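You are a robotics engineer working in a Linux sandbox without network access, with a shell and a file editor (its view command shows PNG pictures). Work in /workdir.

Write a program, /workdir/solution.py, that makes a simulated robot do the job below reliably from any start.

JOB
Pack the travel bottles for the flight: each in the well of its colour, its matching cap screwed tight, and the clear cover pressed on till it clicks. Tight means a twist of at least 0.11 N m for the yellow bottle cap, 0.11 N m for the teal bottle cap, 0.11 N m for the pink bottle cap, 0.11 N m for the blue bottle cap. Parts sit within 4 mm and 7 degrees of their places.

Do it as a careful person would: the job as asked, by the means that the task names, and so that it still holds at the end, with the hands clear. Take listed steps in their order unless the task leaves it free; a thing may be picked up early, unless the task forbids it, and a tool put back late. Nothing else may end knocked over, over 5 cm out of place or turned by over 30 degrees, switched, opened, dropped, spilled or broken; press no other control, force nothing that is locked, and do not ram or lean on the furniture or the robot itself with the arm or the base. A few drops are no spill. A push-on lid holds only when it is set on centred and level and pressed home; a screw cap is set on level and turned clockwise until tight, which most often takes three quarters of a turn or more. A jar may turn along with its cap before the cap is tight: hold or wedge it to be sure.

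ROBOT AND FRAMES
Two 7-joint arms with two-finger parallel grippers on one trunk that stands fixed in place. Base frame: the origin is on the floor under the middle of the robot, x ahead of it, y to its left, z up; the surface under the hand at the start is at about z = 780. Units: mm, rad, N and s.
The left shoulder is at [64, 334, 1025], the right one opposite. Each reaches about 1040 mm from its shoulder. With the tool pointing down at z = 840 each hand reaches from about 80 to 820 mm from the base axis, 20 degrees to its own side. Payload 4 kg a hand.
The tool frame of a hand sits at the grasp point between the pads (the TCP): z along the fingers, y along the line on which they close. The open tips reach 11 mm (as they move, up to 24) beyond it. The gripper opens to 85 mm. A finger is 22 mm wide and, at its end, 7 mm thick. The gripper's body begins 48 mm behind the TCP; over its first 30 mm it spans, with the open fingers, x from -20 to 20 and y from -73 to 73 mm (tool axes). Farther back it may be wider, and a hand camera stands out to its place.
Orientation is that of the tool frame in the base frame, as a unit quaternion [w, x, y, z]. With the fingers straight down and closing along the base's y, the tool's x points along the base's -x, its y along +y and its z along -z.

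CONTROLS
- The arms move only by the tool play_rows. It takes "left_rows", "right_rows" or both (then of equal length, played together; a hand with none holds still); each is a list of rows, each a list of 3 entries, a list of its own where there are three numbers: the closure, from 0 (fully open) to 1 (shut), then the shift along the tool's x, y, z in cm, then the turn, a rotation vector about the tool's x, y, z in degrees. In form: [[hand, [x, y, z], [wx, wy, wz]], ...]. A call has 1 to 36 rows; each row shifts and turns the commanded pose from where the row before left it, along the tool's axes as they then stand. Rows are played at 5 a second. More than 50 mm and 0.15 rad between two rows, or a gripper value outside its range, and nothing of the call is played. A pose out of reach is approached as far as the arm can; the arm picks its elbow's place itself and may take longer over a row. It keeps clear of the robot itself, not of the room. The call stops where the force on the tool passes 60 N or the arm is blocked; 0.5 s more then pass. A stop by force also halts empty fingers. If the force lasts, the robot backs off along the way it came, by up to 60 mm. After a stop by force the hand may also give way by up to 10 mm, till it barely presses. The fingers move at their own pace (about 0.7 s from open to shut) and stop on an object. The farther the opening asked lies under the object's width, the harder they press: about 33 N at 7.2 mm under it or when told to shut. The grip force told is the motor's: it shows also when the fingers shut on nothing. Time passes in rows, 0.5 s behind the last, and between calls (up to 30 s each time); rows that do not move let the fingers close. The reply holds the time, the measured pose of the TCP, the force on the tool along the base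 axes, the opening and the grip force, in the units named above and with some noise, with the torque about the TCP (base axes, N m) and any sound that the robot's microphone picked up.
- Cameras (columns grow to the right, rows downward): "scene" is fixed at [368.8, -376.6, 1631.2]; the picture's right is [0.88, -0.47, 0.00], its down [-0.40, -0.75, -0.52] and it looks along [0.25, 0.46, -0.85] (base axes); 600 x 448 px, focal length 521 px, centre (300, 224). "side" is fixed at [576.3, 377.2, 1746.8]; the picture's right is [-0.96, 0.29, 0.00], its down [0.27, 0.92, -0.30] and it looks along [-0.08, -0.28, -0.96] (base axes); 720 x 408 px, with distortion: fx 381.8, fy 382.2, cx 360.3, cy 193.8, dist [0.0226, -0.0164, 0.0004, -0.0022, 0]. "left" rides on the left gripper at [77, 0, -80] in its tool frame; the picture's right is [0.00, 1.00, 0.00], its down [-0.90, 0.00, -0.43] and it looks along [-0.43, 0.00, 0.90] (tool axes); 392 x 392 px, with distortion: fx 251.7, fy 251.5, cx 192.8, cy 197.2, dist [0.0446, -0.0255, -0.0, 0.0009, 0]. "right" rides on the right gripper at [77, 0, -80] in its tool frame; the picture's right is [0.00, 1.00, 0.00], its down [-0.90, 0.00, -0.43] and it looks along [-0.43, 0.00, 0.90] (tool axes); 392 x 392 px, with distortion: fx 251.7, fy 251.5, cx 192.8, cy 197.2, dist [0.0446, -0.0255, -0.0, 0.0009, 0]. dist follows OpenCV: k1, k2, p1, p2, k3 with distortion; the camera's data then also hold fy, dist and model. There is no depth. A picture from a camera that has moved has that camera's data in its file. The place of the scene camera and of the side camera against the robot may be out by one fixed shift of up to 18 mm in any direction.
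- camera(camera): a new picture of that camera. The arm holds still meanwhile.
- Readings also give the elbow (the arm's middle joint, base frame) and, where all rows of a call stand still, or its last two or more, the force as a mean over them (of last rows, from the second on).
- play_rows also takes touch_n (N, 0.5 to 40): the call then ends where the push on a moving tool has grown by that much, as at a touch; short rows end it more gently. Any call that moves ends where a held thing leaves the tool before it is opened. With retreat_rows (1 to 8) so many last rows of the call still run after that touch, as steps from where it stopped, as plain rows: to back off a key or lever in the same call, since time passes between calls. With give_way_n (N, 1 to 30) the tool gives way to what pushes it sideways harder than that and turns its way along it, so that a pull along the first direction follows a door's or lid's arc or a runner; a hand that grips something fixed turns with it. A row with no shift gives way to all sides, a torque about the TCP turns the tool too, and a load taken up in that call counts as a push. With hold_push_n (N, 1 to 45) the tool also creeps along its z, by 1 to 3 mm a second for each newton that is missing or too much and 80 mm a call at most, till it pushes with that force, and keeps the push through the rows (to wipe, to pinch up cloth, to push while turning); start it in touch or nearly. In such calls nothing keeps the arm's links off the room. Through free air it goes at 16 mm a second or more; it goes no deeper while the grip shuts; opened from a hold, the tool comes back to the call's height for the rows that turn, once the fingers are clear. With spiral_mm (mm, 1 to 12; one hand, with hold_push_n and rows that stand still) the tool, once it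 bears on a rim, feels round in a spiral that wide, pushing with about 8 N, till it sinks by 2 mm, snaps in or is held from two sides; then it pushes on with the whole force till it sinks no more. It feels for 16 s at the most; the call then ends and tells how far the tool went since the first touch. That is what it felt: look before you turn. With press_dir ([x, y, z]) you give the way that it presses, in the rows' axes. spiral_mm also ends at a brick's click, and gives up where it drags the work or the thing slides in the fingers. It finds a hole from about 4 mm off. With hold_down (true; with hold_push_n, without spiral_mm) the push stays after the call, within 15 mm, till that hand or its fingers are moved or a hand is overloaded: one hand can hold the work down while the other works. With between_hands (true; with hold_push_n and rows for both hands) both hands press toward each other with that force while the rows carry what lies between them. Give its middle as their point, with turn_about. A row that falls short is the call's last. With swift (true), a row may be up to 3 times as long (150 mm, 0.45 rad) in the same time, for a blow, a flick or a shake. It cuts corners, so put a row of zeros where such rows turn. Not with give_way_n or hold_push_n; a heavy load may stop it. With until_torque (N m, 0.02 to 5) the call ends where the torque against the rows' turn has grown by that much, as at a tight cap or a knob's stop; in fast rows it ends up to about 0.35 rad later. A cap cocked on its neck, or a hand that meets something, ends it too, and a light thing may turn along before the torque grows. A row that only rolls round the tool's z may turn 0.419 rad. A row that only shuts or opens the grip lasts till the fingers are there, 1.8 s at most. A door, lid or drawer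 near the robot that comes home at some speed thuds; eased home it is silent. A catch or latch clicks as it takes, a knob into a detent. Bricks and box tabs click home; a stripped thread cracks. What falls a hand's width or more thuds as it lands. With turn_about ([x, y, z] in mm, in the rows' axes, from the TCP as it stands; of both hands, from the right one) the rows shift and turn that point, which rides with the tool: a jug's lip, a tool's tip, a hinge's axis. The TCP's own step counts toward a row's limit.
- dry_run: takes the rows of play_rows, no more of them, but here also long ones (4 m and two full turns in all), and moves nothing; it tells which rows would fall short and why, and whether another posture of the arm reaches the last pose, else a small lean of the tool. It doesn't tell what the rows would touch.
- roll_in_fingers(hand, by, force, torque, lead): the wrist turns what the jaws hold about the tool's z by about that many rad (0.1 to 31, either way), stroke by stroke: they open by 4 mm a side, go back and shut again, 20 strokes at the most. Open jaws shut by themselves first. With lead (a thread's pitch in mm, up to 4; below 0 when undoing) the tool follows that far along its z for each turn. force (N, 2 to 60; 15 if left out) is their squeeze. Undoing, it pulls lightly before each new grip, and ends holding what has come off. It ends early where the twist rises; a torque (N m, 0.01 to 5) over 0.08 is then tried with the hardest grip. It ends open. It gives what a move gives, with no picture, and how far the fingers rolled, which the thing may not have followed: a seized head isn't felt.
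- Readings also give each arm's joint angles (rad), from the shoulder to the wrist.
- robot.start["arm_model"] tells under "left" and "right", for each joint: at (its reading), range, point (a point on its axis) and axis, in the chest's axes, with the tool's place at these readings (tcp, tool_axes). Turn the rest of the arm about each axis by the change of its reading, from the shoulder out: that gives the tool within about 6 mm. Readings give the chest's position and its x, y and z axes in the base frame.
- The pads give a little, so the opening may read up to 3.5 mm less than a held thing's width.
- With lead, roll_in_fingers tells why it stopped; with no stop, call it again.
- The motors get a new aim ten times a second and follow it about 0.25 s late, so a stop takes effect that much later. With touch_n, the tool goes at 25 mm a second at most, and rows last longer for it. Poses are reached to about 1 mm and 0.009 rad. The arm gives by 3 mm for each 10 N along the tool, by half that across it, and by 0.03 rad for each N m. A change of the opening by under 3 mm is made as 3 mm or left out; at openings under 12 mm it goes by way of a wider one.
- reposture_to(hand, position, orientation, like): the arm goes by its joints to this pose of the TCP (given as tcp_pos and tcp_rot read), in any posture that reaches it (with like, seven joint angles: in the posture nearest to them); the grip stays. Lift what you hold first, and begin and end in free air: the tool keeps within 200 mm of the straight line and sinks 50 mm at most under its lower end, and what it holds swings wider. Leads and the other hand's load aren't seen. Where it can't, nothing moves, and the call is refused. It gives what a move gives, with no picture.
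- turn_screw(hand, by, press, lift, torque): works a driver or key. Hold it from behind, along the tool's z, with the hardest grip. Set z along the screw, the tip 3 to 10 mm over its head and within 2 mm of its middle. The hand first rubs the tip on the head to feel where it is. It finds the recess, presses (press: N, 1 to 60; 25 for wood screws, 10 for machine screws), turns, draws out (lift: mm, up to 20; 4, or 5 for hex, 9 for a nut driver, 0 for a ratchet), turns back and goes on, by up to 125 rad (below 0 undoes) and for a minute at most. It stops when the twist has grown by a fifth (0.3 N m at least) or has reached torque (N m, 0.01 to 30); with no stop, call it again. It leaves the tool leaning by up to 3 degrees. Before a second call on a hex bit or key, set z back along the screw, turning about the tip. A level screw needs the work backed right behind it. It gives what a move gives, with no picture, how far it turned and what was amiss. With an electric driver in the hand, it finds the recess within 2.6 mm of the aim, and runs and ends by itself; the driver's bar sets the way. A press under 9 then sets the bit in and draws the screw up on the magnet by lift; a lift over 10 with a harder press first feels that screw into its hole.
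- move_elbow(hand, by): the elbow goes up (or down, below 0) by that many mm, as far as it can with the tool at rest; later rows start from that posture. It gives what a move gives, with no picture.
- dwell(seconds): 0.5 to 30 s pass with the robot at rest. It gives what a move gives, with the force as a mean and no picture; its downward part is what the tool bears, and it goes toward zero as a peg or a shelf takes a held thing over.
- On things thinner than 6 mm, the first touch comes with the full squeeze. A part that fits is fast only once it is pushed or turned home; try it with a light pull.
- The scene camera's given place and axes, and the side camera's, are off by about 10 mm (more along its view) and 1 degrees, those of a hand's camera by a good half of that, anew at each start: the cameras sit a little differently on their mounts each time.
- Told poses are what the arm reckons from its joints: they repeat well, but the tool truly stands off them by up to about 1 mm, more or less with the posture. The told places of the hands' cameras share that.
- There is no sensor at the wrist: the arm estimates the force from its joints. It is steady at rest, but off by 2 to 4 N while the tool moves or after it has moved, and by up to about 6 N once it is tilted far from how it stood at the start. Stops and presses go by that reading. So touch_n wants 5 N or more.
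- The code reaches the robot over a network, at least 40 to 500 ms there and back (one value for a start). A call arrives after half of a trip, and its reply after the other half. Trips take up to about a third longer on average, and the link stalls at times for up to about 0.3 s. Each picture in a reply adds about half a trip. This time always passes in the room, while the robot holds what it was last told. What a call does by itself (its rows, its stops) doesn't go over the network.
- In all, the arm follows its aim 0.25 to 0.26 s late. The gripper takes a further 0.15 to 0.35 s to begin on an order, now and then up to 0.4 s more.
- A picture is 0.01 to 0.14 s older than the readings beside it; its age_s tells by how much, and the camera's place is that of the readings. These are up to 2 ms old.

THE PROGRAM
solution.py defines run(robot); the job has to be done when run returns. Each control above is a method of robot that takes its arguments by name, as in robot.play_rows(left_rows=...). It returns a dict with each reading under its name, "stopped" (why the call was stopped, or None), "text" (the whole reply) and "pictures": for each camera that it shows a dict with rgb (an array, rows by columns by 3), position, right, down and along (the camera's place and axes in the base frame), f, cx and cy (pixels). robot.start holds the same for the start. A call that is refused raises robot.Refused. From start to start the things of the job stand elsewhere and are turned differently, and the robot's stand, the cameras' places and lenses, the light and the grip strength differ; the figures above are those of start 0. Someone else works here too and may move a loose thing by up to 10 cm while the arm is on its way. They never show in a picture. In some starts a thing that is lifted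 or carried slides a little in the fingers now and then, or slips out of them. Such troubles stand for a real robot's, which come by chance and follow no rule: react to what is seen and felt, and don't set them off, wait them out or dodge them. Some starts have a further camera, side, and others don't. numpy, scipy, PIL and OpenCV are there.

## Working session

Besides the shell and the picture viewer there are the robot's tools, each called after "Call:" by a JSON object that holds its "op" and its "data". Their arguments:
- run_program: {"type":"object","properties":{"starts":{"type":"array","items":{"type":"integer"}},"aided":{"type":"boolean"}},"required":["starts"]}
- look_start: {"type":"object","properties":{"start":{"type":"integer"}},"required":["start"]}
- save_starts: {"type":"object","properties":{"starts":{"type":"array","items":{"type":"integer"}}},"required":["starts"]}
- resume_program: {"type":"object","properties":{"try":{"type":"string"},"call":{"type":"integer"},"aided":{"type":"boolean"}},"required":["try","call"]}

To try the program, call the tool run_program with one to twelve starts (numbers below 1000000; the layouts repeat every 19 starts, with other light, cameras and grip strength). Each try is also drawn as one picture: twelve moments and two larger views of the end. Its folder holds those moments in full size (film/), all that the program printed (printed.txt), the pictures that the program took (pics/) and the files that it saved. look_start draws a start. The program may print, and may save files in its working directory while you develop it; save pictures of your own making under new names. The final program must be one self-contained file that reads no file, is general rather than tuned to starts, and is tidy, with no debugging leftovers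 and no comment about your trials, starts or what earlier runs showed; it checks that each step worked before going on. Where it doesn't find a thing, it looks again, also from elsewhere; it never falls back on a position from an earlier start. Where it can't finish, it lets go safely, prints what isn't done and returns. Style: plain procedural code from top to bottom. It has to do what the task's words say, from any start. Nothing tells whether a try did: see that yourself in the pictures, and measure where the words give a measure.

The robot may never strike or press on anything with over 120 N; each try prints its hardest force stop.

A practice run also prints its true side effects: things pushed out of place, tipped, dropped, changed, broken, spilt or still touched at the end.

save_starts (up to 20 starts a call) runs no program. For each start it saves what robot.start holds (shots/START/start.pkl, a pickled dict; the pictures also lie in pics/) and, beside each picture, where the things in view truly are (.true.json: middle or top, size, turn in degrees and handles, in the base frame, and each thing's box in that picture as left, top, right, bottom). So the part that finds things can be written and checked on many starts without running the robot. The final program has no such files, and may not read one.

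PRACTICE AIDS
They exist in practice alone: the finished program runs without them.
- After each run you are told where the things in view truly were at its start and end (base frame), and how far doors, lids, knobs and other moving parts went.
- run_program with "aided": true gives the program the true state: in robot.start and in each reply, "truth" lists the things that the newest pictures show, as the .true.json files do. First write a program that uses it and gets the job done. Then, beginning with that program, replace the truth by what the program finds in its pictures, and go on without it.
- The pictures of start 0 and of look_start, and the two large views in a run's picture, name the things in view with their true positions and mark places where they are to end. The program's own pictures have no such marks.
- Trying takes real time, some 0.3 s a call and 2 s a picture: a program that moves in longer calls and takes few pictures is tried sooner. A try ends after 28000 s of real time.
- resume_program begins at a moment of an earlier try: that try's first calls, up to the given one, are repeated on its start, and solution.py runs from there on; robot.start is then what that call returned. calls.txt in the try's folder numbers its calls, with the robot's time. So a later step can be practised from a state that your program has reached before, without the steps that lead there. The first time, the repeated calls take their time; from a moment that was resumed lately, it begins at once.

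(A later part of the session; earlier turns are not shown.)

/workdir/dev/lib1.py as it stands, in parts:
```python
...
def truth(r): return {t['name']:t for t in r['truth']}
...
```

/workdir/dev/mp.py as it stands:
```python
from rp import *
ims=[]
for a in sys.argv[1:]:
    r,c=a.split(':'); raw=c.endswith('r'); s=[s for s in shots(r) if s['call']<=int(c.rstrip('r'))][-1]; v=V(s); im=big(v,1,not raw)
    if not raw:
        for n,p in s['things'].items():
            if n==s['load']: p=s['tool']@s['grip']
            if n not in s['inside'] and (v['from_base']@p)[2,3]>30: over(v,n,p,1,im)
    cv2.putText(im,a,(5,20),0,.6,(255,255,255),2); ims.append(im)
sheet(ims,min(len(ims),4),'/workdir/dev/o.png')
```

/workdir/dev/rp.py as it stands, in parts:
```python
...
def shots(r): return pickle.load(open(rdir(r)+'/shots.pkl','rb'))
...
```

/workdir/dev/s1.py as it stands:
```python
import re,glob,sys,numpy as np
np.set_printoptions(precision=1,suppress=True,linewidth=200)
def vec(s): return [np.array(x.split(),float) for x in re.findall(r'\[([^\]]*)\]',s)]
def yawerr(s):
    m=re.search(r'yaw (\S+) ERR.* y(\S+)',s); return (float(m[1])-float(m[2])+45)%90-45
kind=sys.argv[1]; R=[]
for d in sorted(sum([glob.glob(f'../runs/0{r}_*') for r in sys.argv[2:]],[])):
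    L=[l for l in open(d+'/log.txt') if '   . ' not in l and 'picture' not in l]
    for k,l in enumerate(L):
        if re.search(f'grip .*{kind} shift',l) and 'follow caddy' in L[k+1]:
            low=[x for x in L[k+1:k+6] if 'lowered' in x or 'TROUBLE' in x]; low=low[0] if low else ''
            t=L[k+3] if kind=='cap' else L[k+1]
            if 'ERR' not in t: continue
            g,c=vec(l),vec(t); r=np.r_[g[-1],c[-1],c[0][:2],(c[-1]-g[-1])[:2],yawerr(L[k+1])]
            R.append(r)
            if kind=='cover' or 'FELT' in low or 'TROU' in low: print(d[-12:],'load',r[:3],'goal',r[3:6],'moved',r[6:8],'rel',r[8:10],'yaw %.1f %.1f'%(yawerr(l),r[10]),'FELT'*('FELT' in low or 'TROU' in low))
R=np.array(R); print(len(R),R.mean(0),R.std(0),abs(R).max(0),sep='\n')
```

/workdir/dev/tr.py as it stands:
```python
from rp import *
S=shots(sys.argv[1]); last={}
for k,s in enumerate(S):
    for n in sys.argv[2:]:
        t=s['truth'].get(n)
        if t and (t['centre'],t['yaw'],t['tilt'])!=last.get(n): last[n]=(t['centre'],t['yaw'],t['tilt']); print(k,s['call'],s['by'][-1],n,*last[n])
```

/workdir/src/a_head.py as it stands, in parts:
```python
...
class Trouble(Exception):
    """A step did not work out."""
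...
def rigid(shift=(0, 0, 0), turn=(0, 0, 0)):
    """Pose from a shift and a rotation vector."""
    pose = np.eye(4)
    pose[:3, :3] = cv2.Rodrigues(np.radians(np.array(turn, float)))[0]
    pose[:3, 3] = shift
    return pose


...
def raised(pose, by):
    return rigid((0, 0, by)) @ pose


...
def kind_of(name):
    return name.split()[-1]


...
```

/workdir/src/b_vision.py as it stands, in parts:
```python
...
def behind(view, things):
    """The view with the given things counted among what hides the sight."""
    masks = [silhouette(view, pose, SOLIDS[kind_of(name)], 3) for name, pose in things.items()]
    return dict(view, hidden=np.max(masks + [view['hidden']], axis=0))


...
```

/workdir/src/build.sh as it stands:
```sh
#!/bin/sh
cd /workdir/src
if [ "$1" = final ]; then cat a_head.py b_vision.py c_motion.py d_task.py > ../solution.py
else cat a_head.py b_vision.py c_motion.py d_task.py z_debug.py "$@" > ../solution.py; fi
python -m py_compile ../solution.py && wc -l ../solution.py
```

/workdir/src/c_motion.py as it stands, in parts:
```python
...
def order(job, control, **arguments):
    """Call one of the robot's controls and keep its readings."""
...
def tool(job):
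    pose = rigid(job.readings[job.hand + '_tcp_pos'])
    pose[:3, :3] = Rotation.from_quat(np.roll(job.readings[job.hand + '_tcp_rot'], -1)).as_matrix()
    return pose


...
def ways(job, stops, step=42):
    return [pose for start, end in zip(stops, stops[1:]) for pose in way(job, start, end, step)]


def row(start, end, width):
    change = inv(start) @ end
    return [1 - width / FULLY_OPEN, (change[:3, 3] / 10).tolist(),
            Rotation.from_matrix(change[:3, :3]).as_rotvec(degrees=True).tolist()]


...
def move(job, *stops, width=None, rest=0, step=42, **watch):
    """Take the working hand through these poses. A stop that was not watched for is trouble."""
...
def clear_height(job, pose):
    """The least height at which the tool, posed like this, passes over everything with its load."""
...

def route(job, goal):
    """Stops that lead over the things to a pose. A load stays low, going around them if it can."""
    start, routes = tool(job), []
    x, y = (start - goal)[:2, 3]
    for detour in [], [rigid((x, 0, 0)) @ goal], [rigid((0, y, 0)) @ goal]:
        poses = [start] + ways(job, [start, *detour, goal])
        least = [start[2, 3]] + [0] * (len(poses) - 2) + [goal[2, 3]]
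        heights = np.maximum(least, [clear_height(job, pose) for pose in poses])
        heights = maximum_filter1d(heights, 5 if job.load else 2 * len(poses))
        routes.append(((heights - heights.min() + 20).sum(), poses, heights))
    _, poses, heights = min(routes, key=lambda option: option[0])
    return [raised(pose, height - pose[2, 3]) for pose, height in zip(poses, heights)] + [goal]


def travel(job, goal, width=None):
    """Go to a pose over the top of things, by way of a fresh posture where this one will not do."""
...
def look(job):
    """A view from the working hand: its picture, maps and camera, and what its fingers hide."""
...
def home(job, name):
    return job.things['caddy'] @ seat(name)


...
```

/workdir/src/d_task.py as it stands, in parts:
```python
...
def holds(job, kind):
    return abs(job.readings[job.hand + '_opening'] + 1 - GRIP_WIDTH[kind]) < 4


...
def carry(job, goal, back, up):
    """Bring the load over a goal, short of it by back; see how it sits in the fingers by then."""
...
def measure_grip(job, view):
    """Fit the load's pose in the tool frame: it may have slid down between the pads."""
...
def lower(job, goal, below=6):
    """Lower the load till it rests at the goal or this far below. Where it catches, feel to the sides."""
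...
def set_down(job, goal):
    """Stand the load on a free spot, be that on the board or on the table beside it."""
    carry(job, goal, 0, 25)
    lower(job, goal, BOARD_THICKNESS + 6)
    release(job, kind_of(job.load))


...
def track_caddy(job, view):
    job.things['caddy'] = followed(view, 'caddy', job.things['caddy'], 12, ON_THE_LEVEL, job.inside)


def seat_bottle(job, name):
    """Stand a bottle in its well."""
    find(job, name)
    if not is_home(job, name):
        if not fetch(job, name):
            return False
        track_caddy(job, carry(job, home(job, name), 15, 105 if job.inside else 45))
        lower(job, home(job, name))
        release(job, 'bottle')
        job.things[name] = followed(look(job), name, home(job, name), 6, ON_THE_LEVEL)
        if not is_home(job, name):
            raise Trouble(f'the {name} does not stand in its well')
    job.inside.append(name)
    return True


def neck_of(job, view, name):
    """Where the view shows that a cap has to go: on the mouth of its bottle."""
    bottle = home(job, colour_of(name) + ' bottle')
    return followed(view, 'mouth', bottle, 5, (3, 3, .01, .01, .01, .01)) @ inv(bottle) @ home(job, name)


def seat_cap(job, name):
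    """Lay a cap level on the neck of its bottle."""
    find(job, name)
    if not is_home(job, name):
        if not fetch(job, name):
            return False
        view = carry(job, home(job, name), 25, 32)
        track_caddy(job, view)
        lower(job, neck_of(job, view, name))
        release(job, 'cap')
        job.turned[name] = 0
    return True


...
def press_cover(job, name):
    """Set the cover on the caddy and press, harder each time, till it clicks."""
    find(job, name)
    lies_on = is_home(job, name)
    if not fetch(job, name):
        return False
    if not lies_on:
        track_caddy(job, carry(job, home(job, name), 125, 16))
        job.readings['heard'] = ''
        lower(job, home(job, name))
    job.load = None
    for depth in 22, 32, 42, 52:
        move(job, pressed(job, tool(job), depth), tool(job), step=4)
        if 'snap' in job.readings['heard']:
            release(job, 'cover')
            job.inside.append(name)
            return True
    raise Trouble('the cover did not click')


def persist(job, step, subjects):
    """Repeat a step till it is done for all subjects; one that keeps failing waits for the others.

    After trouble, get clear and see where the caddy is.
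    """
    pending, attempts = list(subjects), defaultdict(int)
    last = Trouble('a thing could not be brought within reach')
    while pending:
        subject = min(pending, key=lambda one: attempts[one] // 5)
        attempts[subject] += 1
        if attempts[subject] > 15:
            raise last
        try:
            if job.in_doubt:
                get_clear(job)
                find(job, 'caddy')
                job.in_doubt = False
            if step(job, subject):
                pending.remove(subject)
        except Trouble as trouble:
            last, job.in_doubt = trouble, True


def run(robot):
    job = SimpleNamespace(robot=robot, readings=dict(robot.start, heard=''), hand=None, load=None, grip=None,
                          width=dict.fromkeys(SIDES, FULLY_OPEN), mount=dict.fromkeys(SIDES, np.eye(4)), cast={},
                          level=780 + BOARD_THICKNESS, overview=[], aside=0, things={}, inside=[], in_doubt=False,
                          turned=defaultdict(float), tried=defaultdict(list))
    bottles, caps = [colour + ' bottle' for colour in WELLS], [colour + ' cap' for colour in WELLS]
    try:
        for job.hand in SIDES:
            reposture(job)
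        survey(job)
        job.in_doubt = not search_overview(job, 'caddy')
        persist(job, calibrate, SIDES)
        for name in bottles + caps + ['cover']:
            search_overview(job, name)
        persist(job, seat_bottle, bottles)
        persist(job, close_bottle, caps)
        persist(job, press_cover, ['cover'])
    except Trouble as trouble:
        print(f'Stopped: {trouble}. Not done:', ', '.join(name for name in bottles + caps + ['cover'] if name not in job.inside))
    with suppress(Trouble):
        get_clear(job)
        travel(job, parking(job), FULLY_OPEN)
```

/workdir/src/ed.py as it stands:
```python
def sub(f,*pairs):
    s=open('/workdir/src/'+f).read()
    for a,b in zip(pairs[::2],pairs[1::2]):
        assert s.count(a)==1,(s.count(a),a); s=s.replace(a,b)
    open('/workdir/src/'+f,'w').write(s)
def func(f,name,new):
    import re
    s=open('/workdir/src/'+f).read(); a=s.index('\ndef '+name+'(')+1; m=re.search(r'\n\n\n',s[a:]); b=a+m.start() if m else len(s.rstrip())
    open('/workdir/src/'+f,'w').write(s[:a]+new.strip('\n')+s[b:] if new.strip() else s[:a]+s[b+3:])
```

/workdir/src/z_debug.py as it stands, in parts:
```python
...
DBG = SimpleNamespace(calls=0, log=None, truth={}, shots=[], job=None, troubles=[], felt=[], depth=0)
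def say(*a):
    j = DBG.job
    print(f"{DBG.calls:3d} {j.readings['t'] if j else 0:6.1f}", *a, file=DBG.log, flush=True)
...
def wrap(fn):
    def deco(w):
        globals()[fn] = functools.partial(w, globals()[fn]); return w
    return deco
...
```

```bash
cd /workdir/dev && for r in ../runs/02[0367]_*; do grep -B1 -A14 "TROUBLE stopped in row.*held thin" $r/log.txt | awk -v r=${r##*runs/} '/   \. /{last=$0} /held thin/{split(last,a,/[][]/); printf "\n%s at [%s]", r, a[2]} /STEP/{printf " %s %s", $4,$5}' | sed -E 's/ +/ /g'; done; echo; for a in "27_307 blue cap" "27_313 blue cap" "27_313 pink cap" "27_317 teal bottle"; do set -- $a; python tr.py $1 "$2 $3" | cut -d' ' -f2,4- | tr '\n' ';' | cut -c1-420; echo; done
```

```text
020_start20 at [ 403.3 -196.9 840.4 81.4 0.3 -0.2] blue bottle
020_start31 at [ 440. -212.1 842. 53.3 0.1 -0.5] teal bottle
020_start37 at [ 762.6 138.1 1040.7 -0.3 -30.2 -0.2] cover 
023_start202 at [ 702.9 -311.8 959.9 0.2 -19.9 0.2] yellow bottle
023_start204 at [610.5 83.5 945.7 27.2 -19.9 0.4] blue cap
023_start208 at [659. -21.4 933.1 8.7 -10. 0. ] yellow cap
023_start210 at [ 477.6 -183.4 969.3 28.1 -0.3 0.1] blue bottle
023_start211 at [692.6 270.9 941.3 0.2 -19.8 -0.3] cover 
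026_start212 at [622.1 -53.1 911.8 -4.4 -20. 0.3] teal cap
026_start212 at [ 562.8 -107.8 936.6 -0.6 -30.5 0. ] cover 
027_start307 at [487.7 -92.7 834.4 13.1 -0. 0.2] blue cap
027_start310 at [ 696.9 -207. 970.1 88.4 0.1 0.1]
027_start311 at [ 619.5 -138.4 935.4 -0.6 0.3 0.1] pink cap
027_start313 at [612.4 -23. 833.3 14.7 -20. 0.4] blue cap
027_start317 at [ 408.5 -124.6 881.4 -30.2 45.2 0.1] teal bottle
7 blue cap [547.0, 211.0, 795.0] -89.0 22;389 blue cap [478.0, 151.0, 822.0] -109.0 23;397 blue cap [487.0, 149.0, 790.0] -105.0 0;414 blue cap [494.0, 9.0, 790.0] -110.0 0;430 blue cap [674.0, -195.0, 919.0] -143.0 0;438 blue cap [697.0, -195.0, 886.0] -143.0 0;469 blue cap [695.0, -195.0, 880.0] -148.0 0;

7 blue cap [615.0, 200.0, 799.0] -90.0 0;353 blue cap [623.0, 84.0, 799.0] -103.0 0;373 blue cap [670.0, -145.0, 918.0] -111.0 1;381 blue cap [695.0, -145.0, 886.0] -112.0 0;414 blue cap [693.0, -145.0, 880.0] -116.0 0;452 blue cap [694.0, -145.0, 880.0] -116.0 0;

7 pink cap [567.0, 345.0, 799.0] -59.0 0;287 pink cap [671.0, -89.0, 919.0] -13.0 1;299 pink cap [695.0, -88.0, 886.0] -13.0 0;330 pink cap [694.0, -88.0, 880.0] -17.0 0;414 pink cap [694.0, -89.0, 880.0] -17.0 0;452 pink cap [695.0, -89.0, 880.0] -17.0 0;

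7 teal bottle [393.0, -37.0, 798.0] 4.0 90;108 teal bottle [419.0, -125.0, 825.0] 137.0 0;123 teal bottle [598.0, -11.0, 946.0] 90.0 0;128 teal bottle [599.0, -25.0, 842.0] 90.0 0;289 teal bottle [600.0, -25.0, 842.0] 90.0 0;320 teal bottle [600.0, -25.0, 842.0] 85.0 0;378 teal bottle [601.0, -25.0, 842.0] 85.0 0;435 teal bottle [601.0, -26.0, 842.0] 85.0 0;
```

```bash
cd /workdir/src && mkdir -p ../bak && cp -r . ../bak/src27 && python - <<'E'
from ed import *
func('c_motion.py','route','''def route(job, goal):
    """Stops that lead over the things to a pose. A load stays low, going around them if it can."""
    start, routes = tool(job), []
    x, y = (start - goal)[:2, 3]
    for detour in [], [rigid((x, 0, 0)) @ goal], [rigid((0, y, 0)) @ goal]:
        poses = [start] + ways(job, [start, *detour, goal])
        heights = maximum_filter1d([clear_height(job, pose) for pose in poses], 3)
        if not job.load:
            heights[:] = max(*heights, start[2, 3], goal[2, 3])
        routes.append(((heights - heights.min() + 10).sum(), poses, heights))
    _, poses, heights = min(routes, key=lambda option: option[0])
    return [raised(pose, height - pose[2, 3]) for pose, height in zip(poses, heights)] + [goal]
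''')
func('d_task.py','carry','''def carry(job, goal):
    """Bring the load to a goal, or over what is there; see how it sits in the fingers by then."""
    name, pose = job.load, goal @ inv(job.grip)
    move(job, raised(tool(job), 20), step=12)
    travel(job, raised(pose, max(0, clear_height(job, pose) - pose[2, 3])))
    if not holds(job, kind_of(name)):
        raise Trouble(f'the {name} slipped out of the fingers')
    view = look(job)
    measure_grip(job, view)
    return behind(view, {name: tool(job) @ job.grip})
''')
sub('d_task.py','carry(job, goal, 0, 25)','carry(job, raised(goal, 20))',
'''def seat_bottle(job, name):''','''def bring_up(job, back, up):
    """Carry the load to the near side of the caddy, short of its seat, and look at the caddy from there."""
    across = job.things['caddy'][:3, 1]
    view = carry(job, rigid((0, 0, up) - back * np.sign(across[0]) * across) @ home(job, job.load))
    track_caddy(job, view)
    return view


def seat_bottle(job, name):''',
"track_caddy(job, carry(job, home(job, name), 15, 105 if job.inside else 45))","bring_up(job, 76, 40)",
'''        view = carry(job, home(job, name), 25, 32)
        track_caddy(job, view)
        lower(job, neck_of(job, view, name))''','''        lower(job, neck_of(job, bring_up(job, 72, 28), name))''',
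"track_caddy(job, carry(job, home(job, name), 125, 16))","bring_up(job, 125, 16)",
'''        persist(job, seat_bottle, bottles)''','''        persist(job, seat_bottle, nearest_first(job, bottles))''',
'''def persist(job, step, subjects):''','''def nearest_first(job, names):
    return sorted(names, key=lambda name: norm((job.things.get(name, rigid()) - job.things['caddy'])[:2, 3]))


def persist(job, step, subjects):''')
E
cat > t_cross.py <<'E'
MAX_TROUBLES = 25
DBG.dropped = defaultdict(int); DBG.rng = None
@wrap('lower')
def _(f, job, goal, *a):
    if DBG.rng is None: DBG.rng = np.random.default_rng(int(job.robot.start['pictures']['left']['rgb'].sum()))
    if not a and DBG.dropped[job.load] < 1:
        DBG.dropped[job.load] += 1
        stops = route(job, goal @ inv(job.grip))[:-1]
        s = DBG.rng.uniform(0, .75); mid = stops[0].copy(); mid[:3, 3] += s * (stops[-1] - stops[0])[:3, 3]
        w = job.width[job.hand]
        rows = [row(tool(job), stops[0], w)] + [row(stops[0], (stops[0] + mid) / 2, w)] * 2 + [row(mid, (stops[-1] + mid) / 2, w + 24)] * 2
        order(job, 'play_rows', **{job.hand + '_rows': rows}); job.width[job.hand] = w + 24
        say('DROP', job.load, f'{s:.2f}', tool(job)[:3, 3]); DBG.troubles.append('D'); raise Trouble('within reach')
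    return f(job, goal, *a)
def screw_cap(job, name): job.inside.append(name); return True
@wrap('close_bottle')
def _(f, job, name):
    return DBG.truth[name]['centre'][2] < 700 or f(job, name)
E
./build.sh t_cross.py
```

```text
1233 ../solution.py
```

Call:
{"op": "run_program", "data": {"starts": [327,337,339,331,346,356], "aided": true}}

```text
start 327: the program ran to its end; ended at 1525 s after 970 calls; force stops 0; side effects: tb blue cap is still touched; picture: runs/028_start327/film.png
truly, at the start (base frame, mm): bottle caddy middle [605.0, -1.0, 805.0], turned -92.0 degrees; yellow travel bottle middle [653.0, -303.0, 834.0], turned -92.0 degrees; teal travel bottle middle [547.0, -208.0, 834.0], turned -92.0 degrees; pink travel bottle middle [543.0, -298.0, 834.0], turned -92.0 degrees; blue travel bottle middle [657.0, -213.0, 834.0], turned -92.0 degrees; yellow bottle cap middle [583.0, 413.0, 799.0], turned 84.0 degrees; teal bottle cap middle [549.0, 332.0, 799.0], turned -92.0 degrees; pink bottle cap middle [606.0, 260.0, 799.0], turned -92.0 degrees; blue bottle cap middle [531.0, 413.0, 799.0], turned -138.0 degrees; clear caddy cover middle [716.0, 275.0, 852.0], turned -92.0 degrees; grey felt board middle [635.0, -2.0, 784.0], turned -92.0 degrees
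truly, at the end (base frame, mm): 
truly, parts that move: left hasp turns from 0 (shut) to 100 (open) degrees: 100 at the start, 100 to 100 on the way, 100 at the end; iron heat dial turns from 0 (shut) to 270 (open) degrees: 0 at the start, 0 to 0 on the way, 0 at the end
aborted
inside 6 calls 970 pics 198 cpu 134 ['105:teal bottle found nothing to rest on', '146:hand met something on its way down', '204:blue bottle found nothing to rest on', '244:blue bottle is not to be seen from close', '257:blue bottle does not show where it shoul', '520:blue bottle is not to be seen', '637:ped in row 1 (left hand): the held thing', '768:arm fell short of its aim', '947:caddy does not show where it should'] 25 []

start 337: the program ran to its end; ended at 1497 s after 1096 calls; force stops 0; side effects: none; picture: runs/028_start337/film.png
truly, at the start (base frame, mm): bottle caddy middle [679.0, -58.0, 805.0], turned -90.0 degrees; yellow travel bottle middle [741.0, -357.0, 834.0], turned -90.0 degrees; teal travel bottle middle [630.0, -268.0, 834.0], turned -90.0 degrees; pink travel bottle middle [631.0, -358.0, 834.0], turned -90.0 degrees; blue travel bottle middle [740.0, -267.0, 834.0], turned -90.0 degrees; yellow bottle cap middle [608.0, 132.0, 799.0], turned -90.0 degrees; teal bottle cap middle [553.0, 341.0, 799.0], turned -99.0 degrees; pink bottle cap middle [667.0, 202.0, 799.0], turned -90.0 degrees; blue bottle cap middle [597.0, 202.0, 799.0], turned -90.0 degrees; clear caddy cover middle [777.0, 223.0, 852.0], turned -90.0 degrees; grey felt board middle [709.0, -58.0, 784.0], turned -90.0 degrees
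truly, at the end (base frame, mm): bottle caddy middle [678.0, -58.0, 805.0], turned -90.0 degrees; yellow travel bottle middle [698.0, 26.0, 840.0], turned 0.0 degrees; teal travel bottle middle [678.0, -31.0, 842.0], turned 0.0 degrees; pink travel bottle middle [698.0, -82.0, 839.0], turned -179.0 degrees; blue travel bottle middle [680.0, -141.0, 842.0], turned -180.0 degrees; yellow bottle cap middle [608.0, 132.0, 799.0], turned -90.0 degrees; teal bottle cap middle [553.0, 341.0, 799.0], turned -99.0 degrees; pink bottle cap middle [667.0, 202.0, 799.0], turned -90.0 degrees; blue bottle cap middle [597.0, 202.0, 799.0], turned -90.0 degrees; clear caddy cover middle [777.0, 223.0, 852.0], turned -90.0 degrees; iron heat dial middle [845.0, -585.0, 865.0], turned to 0.0 degrees (shut 0.0, open 270.0)
truly, parts that move: iron heat dial turns from 0 (shut) to 270 (open) degrees: 0 at the start, 0 to 0 on the way, 0 at the end; left hasp turns from 0 (shut) to 100 (open) degrees: 100 at the start, 100 to 100 on the way, 100 at the end
aborted
inside 2 calls 1096 pics 284 cpu 231 ['103:teal bottle found nothing to rest on', '210:blue bottle found nothing to rest on', '306:pink bottle does not show where it shoul', '363:hand met something on its way down', '459:caddy is not to be seen', '1002:caddy is not to be seen'] 25 []

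start 339: the program ran to its end; ended at 1532 s after 1063 calls; force stops 0; side effects: none; picture: runs/028_start339/film.png
truly, at the start (base frame, mm): bottle caddy middle [654.0, -7.0, 805.0], turned -91.0 degrees; yellow travel bottle middle [711.0, -308.0, 834.0], turned -91.0 degrees; teal travel bottle middle [602.0, -216.0, 834.0], turned -91.0 degrees; pink travel bottle middle [601.0, -306.0, 834.0], turned -91.0 degrees; blue travel bottle middle [712.0, -218.0, 834.0], turned -91.0 degrees; yellow bottle cap middle [586.0, 184.0, 799.0], turned -91.0 degrees; teal bottle cap middle [658.0, 406.0, 799.0], turned -23.0 degrees; pink bottle cap middle [647.0, 253.0, 799.0], turned -91.0 degrees; blue bottle cap middle [577.0, 254.0, 799.0], turned -91.0 degrees; clear caddy cover middle [757.0, 272.0, 852.0], turned -91.0 degrees; grey felt board middle [684.0, -7.0, 784.0], turned -91.0 degrees
truly, at the end (base frame, mm): bottle caddy middle [654.0, -7.0, 805.0], turned -90.0 degrees; yellow travel bottle middle [676.0, 77.0, 840.0], turned 0.0 degrees; teal travel bottle middle [655.0, 20.0, 842.0], turned 180.0 degrees; pink travel bottle middle [674.0, -39.0, 839.0], turned -180.0 degrees; blue travel bottle middle [654.0, -90.0, 842.0], turned -90.0 degrees; yellow bottle cap middle [586.0, 184.0, 799.0], turned -91.0 degrees; teal bottle cap middle [658.0, 406.0, 799.0], turned -23.0 degrees; pink bottle cap middle [647.0, 253.0, 799.0], turned -91.0 degrees; blue bottle cap middle [577.0, 254.0, 799.0], turned -91.0 degrees; clear caddy cover middle [757.0, 272.0, 852.0], turned -91.0 degrees; left hasp middle [544.0, -740.0, 873.0], turned to 100.0 degrees (shut 0.0, open 100.0); iron heat dial middle [845.0, -535.0, 865.0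], turned to 0.0 degrees (shut 0.0, open 270.0)
truly, parts that move: left hasp turns from 0 (shut) to 100 (open) degrees: 100 at the start, 100 to 100 on the way, 100 at the end; iron heat dial turns from 0 (shut) to 270 (open) degrees: 0 at the start, 0 to 0 on the way, 0 at the end
aborted
inside 2 calls 1063 pics 277 cpu 237 ['105:teal bottle found nothing to rest on', '264:hand met something on its way down', '382:caddy is not to be seen', '1016:caddy is not to be seen'] 25 []

start 331: the program ran to its end; ended at 1244 s after 827 calls; force stops 0; side effects: none; picture: runs/028_start331/film.png
truly, at the start (base frame, mm): bottle caddy middle [645.0, -110.0, 805.0], turned -90.0 degrees; yellow travel bottle middle [705.0, -410.0, 834.0], turned -90.0 degrees; teal travel bottle middle [595.0, -320.0, 834.0], turned -90.0 degrees; pink travel bottle middle [595.0, -410.0, 834.0], turned -90.0 degrees; blue travel bottle middle [705.0, -320.0, 834.0], turned -90.0 degrees; yellow bottle cap middle [575.0, 80.0, 799.0], turned -90.0 degrees; teal bottle cap middle [575.0, 220.0, 799.0], turned -90.0 degrees; pink bottle cap middle [495.0, -134.0, 794.0], turned 8.0 degrees; blue bottle cap middle [525.0, 304.0, 799.0], turned 22.0 degrees; clear caddy cover middle [745.0, 170.0, 852.0], turned -90.0 degrees
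truly, at the end (base frame, mm): bottle caddy middle [645.0, -110.0, 805.0], turned -90.0 degrees; yellow travel bottle middle [667.0, -26.0, 840.0], turned 0.0 degrees; teal travel bottle middle [645.0, -81.0, 842.0], turned -180.0 degrees; pink travel bottle middle [646.0, -139.0, 842.0], turned 0.0 degrees; blue travel bottle middle [645.0, -193.0, 842.0], turned -90.0 degrees; yellow bottle cap middle [575.0, 80.0, 799.0], turned -90.0 degrees; teal bottle cap middle [575.0, 220.0, 799.0], turned -90.0 degrees; pink bottle cap middle [495.0, -134.0, 794.0], turned 8.0 degrees; blue bottle cap middle [525.0, 304.0, 799.0], turned 22.0 degrees; clear caddy cover middle [745.0, 170.0, 852.0], turned -90.0 degrees; iron heat dial middle [795.0, -635.0, 865.0], turned to 0.0 degrees (shut 0.0, open 270.0); left hasp middle [494.0, -840.0, 873.0], turned to 100.0 degrees (shut 0.0, open 100.0); iron middle [780.0, -635.0, 862.0], turned 0.0 degrees; denim shorts middle [800.0, 541.0, 783.0], its own corners (two of the hem, then the upper outer ends) [[510.0, 351.0, 782.0], [1090.0, 351.0, 782.0], [988.0, 719.0, 783.0], [613.0, 719.0, 786.0]], the middle of its top edge [800.0, 719.0, 782.0], 100% lying open
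truly, parts that move: iron heat dial turns from 0 (shut) to 270 (open) degrees: 0 at the start, 0 to 0 on the way, 0 at the end; left hasp turns from 0 (shut) to 100 (open) degrees: 100 at the start, 100 to 100 on the way, 100 at the end
Stopped: the caddy is not to be seen. Not done: yellow bottle, yellow cap, teal cap, pink cap, blue cap, cover
inside 3 calls 827 pics 227 cpu 212 ['237:caddy is not to be seen'] 18 []

start 346: the program ran to its end; ended at 1594 s after 1062 calls; force stops 0; side effects: none; picture: runs/028_start346/film.png
truly, at the start (base frame, mm): bottle caddy middle [605.0, -1.0, 805.0], turned -92.0 degrees; yellow travel bottle middle [653.0, -303.0, 834.0], turned -92.0 degrees; teal travel bottle middle [547.0, -208.0, 834.0], turned -92.0 degrees; pink travel bottle middle [543.0, -298.0, 834.0], turned -92.0 degrees; blue travel bottle middle [657.0, -213.0, 834.0], turned -92.0 degrees; yellow bottle cap middle [583.0, 413.0, 799.0], turned 84.0 degrees; teal bottle cap middle [549.0, 332.0, 799.0], turned -92.0 degrees; pink bottle cap middle [606.0, 260.0, 799.0], turned -92.0 degrees; blue bottle cap middle [531.0, 413.0, 799.0], turned -138.0 degrees; clear caddy cover middle [716.0, 275.0, 852.0], turned -92.0 degrees; grey felt board middle [635.0, -2.0, 784.0], turned -92.0 degrees
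truly, at the end (base frame, mm): bottle caddy middle [605.0, -1.0, 805.0], turned -92.0 degrees; yellow travel bottle middle [629.0, 81.0, 840.0], turned -2.0 degrees; teal travel bottle middle [607.0, 27.0, 842.0], turned 178.0 degrees; pink travel bottle middle [627.0, -32.0, 839.0], turned -2.0 degrees; blue travel bottle middle [602.0, -84.0, 842.0], turned 178.0 degrees; yellow bottle cap middle [583.0, 413.0, 799.0], turned 84.0 degrees; teal bottle cap middle [549.0, 332.0, 799.0], turned -92.0 degrees; pink bottle cap middle [606.0, 260.0, 799.0], turned -92.0 degrees; blue bottle cap middle [531.0, 413.0, 799.0], turned -138.0 degrees; clear caddy cover middle [716.0, 275.0, 852.0], turned -92.0 degrees; left hasp middle [494.0, -740.0, 873.0], turned to 100.0 degrees (shut 0.0, open 100.0); iron heat dial middle [795.0, -535.0, 865.0], turned to 0.0 degrees (shut 0.0, open 270.0); iron middle [780.0, -535.0, 862.0], turned 0.0 degrees; silicone iron rest middle [780.0, -535.0, 783.0], turned 0.0 degrees; grey felt board middle [635.0, -2.0, 784.0], turned -92.0 degrees
truly, parts that move: iron heat dial turns from 0 (shut) to 270 (open) degrees: 0 at the start, 0 to 0 on the way, 0 at the end; left hasp turns from 0 (shut) to 100 (open) degrees: 100 at the start, 100 to 100 on the way, 100 at the end
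aborted
inside 2 calls 1062 pics 277 cpu 253 ['167:blue bottle found nothing to rest on', '265:pink bottle does not show where it shoul', '281:hand met something on its way down', '381:caddy is not to be seen', '1018:caddy is not to be seen'] 25 []

start 356: the program ran to its end; ended at 1388 s after 843 calls; force stops 0; side effects: none; picture: runs/028_start356/film.png
truly, at the start (base frame, mm): bottle caddy middle [679.0, -58.0, 805.0], turned -90.0 degrees; yellow travel bottle middle [741.0, -357.0, 834.0], turned -90.0 degrees; teal travel bottle middle [630.0, -268.0, 834.0], turned -90.0 degrees; pink travel bottle middle [631.0, -358.0, 834.0], turned -90.0 degrees; blue travel bottle middle [740.0, -267.0, 834.0], turned -90.0 degrees; yellow bottle cap middle [608.0, 132.0, 799.0], turned -90.0 degrees; teal bottle cap middle [553.0, 341.0, 799.0], turned -99.0 degrees; pink bottle cap middle [667.0, 202.0, 799.0], turned -90.0 degrees; blue bottle cap middle [597.0, 202.0, 799.0], turned -90.0 degrees; clear caddy cover middle [777.0, 223.0, 852.0], turned -90.0 degrees; left hasp middle [544.0, -790.0, 873.0], turned to 100.0 degrees (shut 0.0, open 100.0); grey felt board middle [709.0, -58.0, 784.0], turned -90.0 degrees
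truly, at the end (base frame, mm): bottle caddy middle [690.0, -57.0, 805.0], turned -94.0 degrees; yellow travel bottle middle [697.0, 28.0, 842.0], turned 176.0 degrees; teal travel bottle middle [693.0, -28.0, 842.0], turned -94.0 degrees; pink travel bottle middle [710.0, -87.0, 840.0], turned -4.0 degrees; blue travel bottle middle [685.0, -140.0, 842.0], turned -94.0 degrees; yellow bottle cap middle [608.0, 132.0, 799.0], turned -90.0 degrees; teal bottle cap middle [553.0, 341.0, 799.0], turned -99.0 degrees; pink bottle cap middle [667.0, 202.0, 799.0], turned -90.0 degrees; blue bottle cap middle [597.0, 202.0, 799.0], turned -90.0 degrees; clear caddy cover middle [777.0, 223.0, 852.0], turned -90.0 degrees; left hasp middle [544.0, -790.0, 873.0], turned to 100.0 degrees (shut 0.0, open 100.0); iron heat dial middle [845.0, -585.0, 865.0], turned to 0.0 degrees (shut 0.0, open 270.0)
truly, parts that move: left hasp turns from 0 (shut) to 100 (open) degrees: 100 at the start, 100 to 100 on the way, 100 at the end; iron heat dial turns from 0 (shut) to 270 (open) degrees: 0 at the start, 0 to 0 on the way, 0 at the end
Stopped: the caddy is not to be seen. Not done: pink bottle, yellow cap, teal cap, pink cap, blue cap, cover
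inside 3 calls 843 pics 198 cpu 168 ['80:ped in row 9 (right hand): the held thin', '196:ped in row 9 (right hand): the held thin', '271:hand met something on its way down', '360:yellow bottle found nothing to rest on', '460:pink bottle does not show where it shoul', '523:caddy is not to be seen'] 21 []
```

```bash
cd /workdir/dev && cat rp.py && cat > k1.py <<'E'
from rp import *
import glob
for d in sorted(glob.glob('../runs/028_*')):
    r='28_'+d.split('start')[1]; last={}; out=[]
    for s in shots(r):
        c=s['truth'].get('caddy')
        for n,t in s['truth'].items():
            if n.split()[0] in ('yellow','teal','pink','blue') and n!=s['load'] and c:
                key=(tuple(np.round(np.array(t['centre'])/6)),t['tilt']//8); o=np.subtract(t['centre'],c['centre'])
                if key!=last.get(n) and abs(o[0])<110 and abs(o[1])<150 and (t['tilt']>4 or (n.endswith('bottle') and o[2]>40) or n.endswith('cap') and abs(o[2]-81)>2) and s['call']>70: out.append(f"{s['call']}{n[0]}{n.split()[1][0]} x{o[0]:.0f} z{t['centre'][2]:.0f} T{t['tilt']}")
                last[n]=key
    print(r,'; '.join(out))
E
python k1.py
```

```text
import sys,time,pickle,glob,os
from common import sheet
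for f in ('a_head','b_vision','c_motion','d_task'): exec(open(f'/workdir/src/{f}.py').read())
np.set_printoptions(precision=1,suppress=True,linewidth=220)
def rdir(r):
    g=glob.glob(f'/workdir/runs/{r}') or glob.glob('/workdir/runs/%03d_start%s'%(int(r.split('_')[0]),r.split('_')[1])); return g[0]
def shots(r): return pickle.load(open(rdir(r)+'/shots.pkl','rb'))
def V(s): return dict(s['view'],maps=colour_maps(s['view']['rgb'],s['cast']))
def big(v,s=2,hid=True):
    im=cv2.resize(v['rgb'],None,fx=s,fy=s,interpolation=cv2.INTER_CUBIC)
    if hid:
        c,_=cv2.findContours(cv2.resize(v['hidden'],None,fx=s,fy=s,interpolation=0),cv2.RETR_LIST,cv2.CHAIN_APPROX_NONE); cv2.drawContours(im,c,-1,(0,255,0),1)
    return im
def over(v,name,T,s=2,im=None,col=(255,0,0)):
    if im is None: im=big(v,s)
    for on,at,out,vis in traces(v,T,outlines_of(name)+creases_of(name)):
        for u in at[vis]: cv2.circle(im,tuple(((u+.5)*s-.5).round().astype(int).tolist()),0 if s<3 else 1,col,-1)
    return im
def J(s):
    h=s['view']['hand']; T=s['tool']
    return SimpleNamespace(load=s['load'],grip=s['grip'],hand=h,things=dict(s['things']),inside=list(s['inside']),level=s['level'],readings={h+'_tcp_pos':T[:3,3],h+'_tcp_rot':np.roll(Rotation.from_matrix(T[:3,:3]).as_quat(),1),'chest position':[0,0,1025]})
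if __name__=='__main__':
    S=shots(sys.argv[1]); ims=[]; sc=2 if len(sys.argv)<6 else 1
    for k in sys.argv[2:]:
        raw=k.endswith('r'); s=S[int(k.rstrip('r'))]; v=V(s); im=big(v,sc,not raw)
        if not raw:
            for n,p in s['things'].items():
                if n==s['load']: p=s['tool']@s['grip']
                if (v['from_base']@p)[2,3]>30: over(v,n,p,sc,im)
        cv2.putText(im,k,(5,20),0,.6,(255,255,255),2); ims.append(im)
    sheet(ims,min(len(ims),3 if sc==2 else 4),'/workdir/dev/o.png')
28_327 88tb x22 z840 T72; 189bb x17 z840 T67; 285pb x-99 z807 T90; 349yb x-83 z807 T90; 625yc x-63 z913 T0; 643yc x-61 z799 T180
28_331 88tb x-100 z807 T90; 199yb x22 z840 T74
28_337 88tb x21 z840 T73; 195bb x22 z840 T70; 299pb x22 z840 T74; 369pb x19 z839 T90; 385pb x19 z839 T90; 401pb x20 z839 T90; 421yb x20 z840 T68
28_339 88tb x20 z840 T65; 192bb x-98 z807 T90; 256pb x21 z840 T74; 270pb x19 z839 T90; 340yb x22 z840 T69
28_346 88tb x-95 z807 T90; 152bb x17 z840 T66; 256pb x19 z840 T69; 287pb x21 z840 T77; 317pb x22 z839 T83; 339yb x24 z840 T66
28_356 86tb x-67 z807 T90; 138tb x-63 z807 T90; 181bb x-102 z807 T90; 263pb x18 z840 T69; 277pb x19 z840 T73; 307pb x18 z840 T69; 343yb x27 z840 T71; 483pb x20 z840 T75
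```

```bash
cd /workdir/dev && python mp.py 28_337:88r 28_337:299r 28_337:421r 28_327:946 && ./lg 28_327 755 770 a | cut -c1-140 | head -20; ./lg 28_327 940 970 | cut -c1-120 | head -12
```

```text
756 . l 10 [418.1 339.9 1097.5 0.4 -16.7 -0.2] w 84.8 F [-1.3 0.3 0. ] Mz 0.15 
759 . l 9 [628.8 318.6 1098.3 -0.4 -17.2 0.1] w 84.8 F [-2. -0.9 -0.7] Mz 0.2 
762 . l 12 [449.8 254.6 964. 0.2 -16.9 0.2] w 84.8 F [-1. 0.9 0.4] Mz 0.02 
763 see teal cap 0.80 [500.2 257.3 797.2] tilt 90.0 yaw -166.5 ERR [0.2 -0.7 -6.8] T90 y105.0
763 plan teal cap 1 0.0s None
763 plan teal cap 24 0.4s ('left', ([514.7, 264.7, 808.8, 1.2, 43.1, -20.8]), ([509.3, 114.5, 813.1, 27.4, -45. , -0. ]))
764 DRY ll short: row 10 (row 10: joint 6 at its end (1 is at the shoulder); short by 10.0 mm and 0.105 rad; another posture of the arm reac
764 REPOSTURE [1.1 0.2 1. 2.1 -0.2 0.7 -0. ]
765 . l 4 [450.3 254.5 1099.5 0.2 -0.3 -0.2] w 84.8 F [-1.3 0. -0.8] Mz 0.12 
766 . l 0 [489.8 480.1 1099.2 0.1 0.1 -0.2] w 84.8 F [-3. -0.4 -0.4] Mz 0.05 
767 . l 1 [489.9 480. 1099.3 -0. 0.1 -0.2] w 84.8 F [-3. -0.2 -0.3] Mz 0.05 
768 . l 16 [521.5 389.1 1098.6 0.7 20.2 -9.7] w 50.8 F [-1.4 1. 0.8] Mz 0.01 left hand out of reach, approached as far as the arm can=row 4 
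768 TROUBLE the arm fell short of its aim
769 . l 2 [521.1 388.7 1099.4 0.7 20.5 -9.7] w 60.8 F [-1.9 1.7 0.4] Mz 0.16 
941 follow blue cap 1.00 [1.2 0.7 3. ] [599.1 -180.5 795.2] tilt 0.3 yaw -91.3 ERR [68.1 -593.5 -3.8] T0 y-138.0
947 grip blue cap shift [0.6 0.7 -0.9] turn [0. 0. 0.] 0.93 [529.1 -81.3 915. ] tilt 0.1 yaw -92.5 ERR [-1.9 -494.3 116.
947 TROUBLE the caddy does not show where it should
957 see caddy 0.60 [606.5 -1.7 803.2] tilt 0.0 yaw -92.7 ERR [2.5 -0.7 -1.8] T0 y-93.0
957 STEP blue cap
960 see blue cap 0.96 [601.5 -180.9 797.5] tilt 0.0 yaw -93.4 ERR [70.5 -593.9 -1.5] T0 y-138.0
960 plan blue cap 1 0.1s ('right', ([601.5, -180.9, 815.5, 26.6, -0. , 0. ]), ([602.6, -85.6, 902.7, -2.7, -0. , -0. ]))
964 follow blue cap 1.00 [-1.2 -0.1 -1. ] [600.3 -181. 796.5] tilt 0.1 yaw -93.4 ERR [69.3 -594. -2.5] T0 y-138.0
970 grip blue cap shift [0.5 1. -0. ] turn [0. 0. 0.] 0.93 [530.8 -82.8 913.3] tilt 0.0 yaw -92.4 ERR [-0.2 -495.8 114.3
970 TROUBLE the caddy does not show where it should
```

View /workdir/dev/o.png

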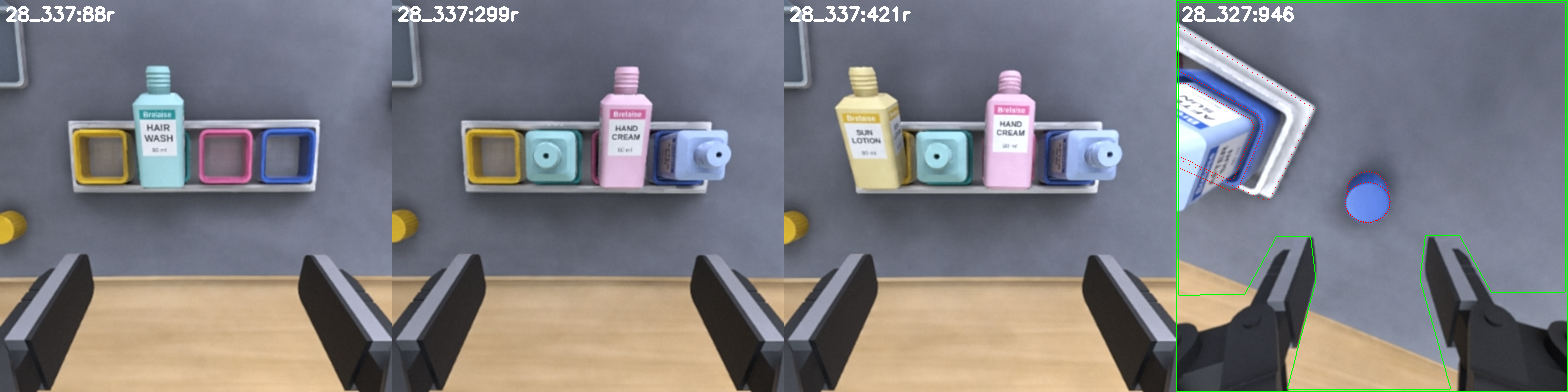

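```bash
cd /workdir/dev && python s1.py bottle 28 | tail -4; python s1.py cap 28; for k in bottle cap; do cat ../runs/028_*/log.txt | grep -v picture | grep -A1 "grip .* $k shift" | grep "follow caddy" | awk '{printf "%s ", $5}'; echo; done; cat ../runs/028_*/log.txt | grep "see caddy" | awk '{print $5}' | sort -n | uniq -c | awk '{printf "%s:%s ", $2,$1}'; grep -h "lowered" ../runs/028_*/log.txt | grep -c FELT; grep -h "grip .*bottle shift" ../runs/028_start331/log.txt | cut -c1-40; python mp.py 28_327:947 28_327:625 28_331:140 28_331:192
```

```text
45
[-4.  -0.  -3.8  0.2  0.2 -1.3  0.1  0.1  4.2  0.2 -0. ]
[8.9 0.9 6.8 1.1 1.1 0.8 1.6 0.7 8.8 0.9 0.4]
[29.6  1.9 25.5  3.1  2.2  2.8  8.6  1.6 29.5  2.1  0.7]
6
[ -25.6 -178.    57.8    0.1   -0.2   -0.6   -0.     0.2   25.7  177.7    0.4]
[ 34.9 191.2  58.3   0.8   0.5   0.6   0.4   0.5  35.4 190.9   0.1]
[ 75.7 495.2 117.5   1.9   1.3   1.9   0.6   1.1  76.  494.8   0.5]
0.96 0.89 0.86 0.86 0.95 0.97 0.87 0.86 0.61 0.65 0.96 0.95 0.86 0.65 0.56 0.97 0.90 0.99 0.86 0.75 0.82 0.68 0.52 0.99 0.97 0.99 0.85 0.85 0.73 0.51 0.92 0.97 0.85 0.73 0.85 0.64 0.52 0.97 0.87 0.85 0.86 0.71 0.74 0.71 0.64 
0.44 0.43 0.42 0.50 0.37 0.43 
0.30:3 0.31:10 0.32:12 0.33:17 0.34:5 0.35:17 0.36:28 0.37:27 0.38:23 0.39:20 0.40:25 0.41:14 0.42:7 0.43:12 0.44:8 0.45:13 0.46:8 0.47:11 0.48:6 0.49:4 0.50:4 0.51:1 0.53:3 0.54:1 0.55:2 0.56:2 0.57:4 0.58:2 0.59:2 0.60:4 0.61:3 0.63:4 0.64:2 0.65:4 0.66:1 0.67:2 0.68:2 0.69:1 0.70:2 0.71:1 0.72:2 0.76:2 0.77:1 0.78:1 0.79:2 0.80:5 0.81:7 0.82:1 0
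 81  157.0   grip teal bottle shift [-0.
106  198.7   grip teal bottle shift [-0.
127  244.9   grip teal bottle shift [-0.
146  271.0   grip blue bottle shift [-0.
169  302.9   grip pink bottle shift [ 0.
192  337.6   grip yellow bottle shift [ 
```

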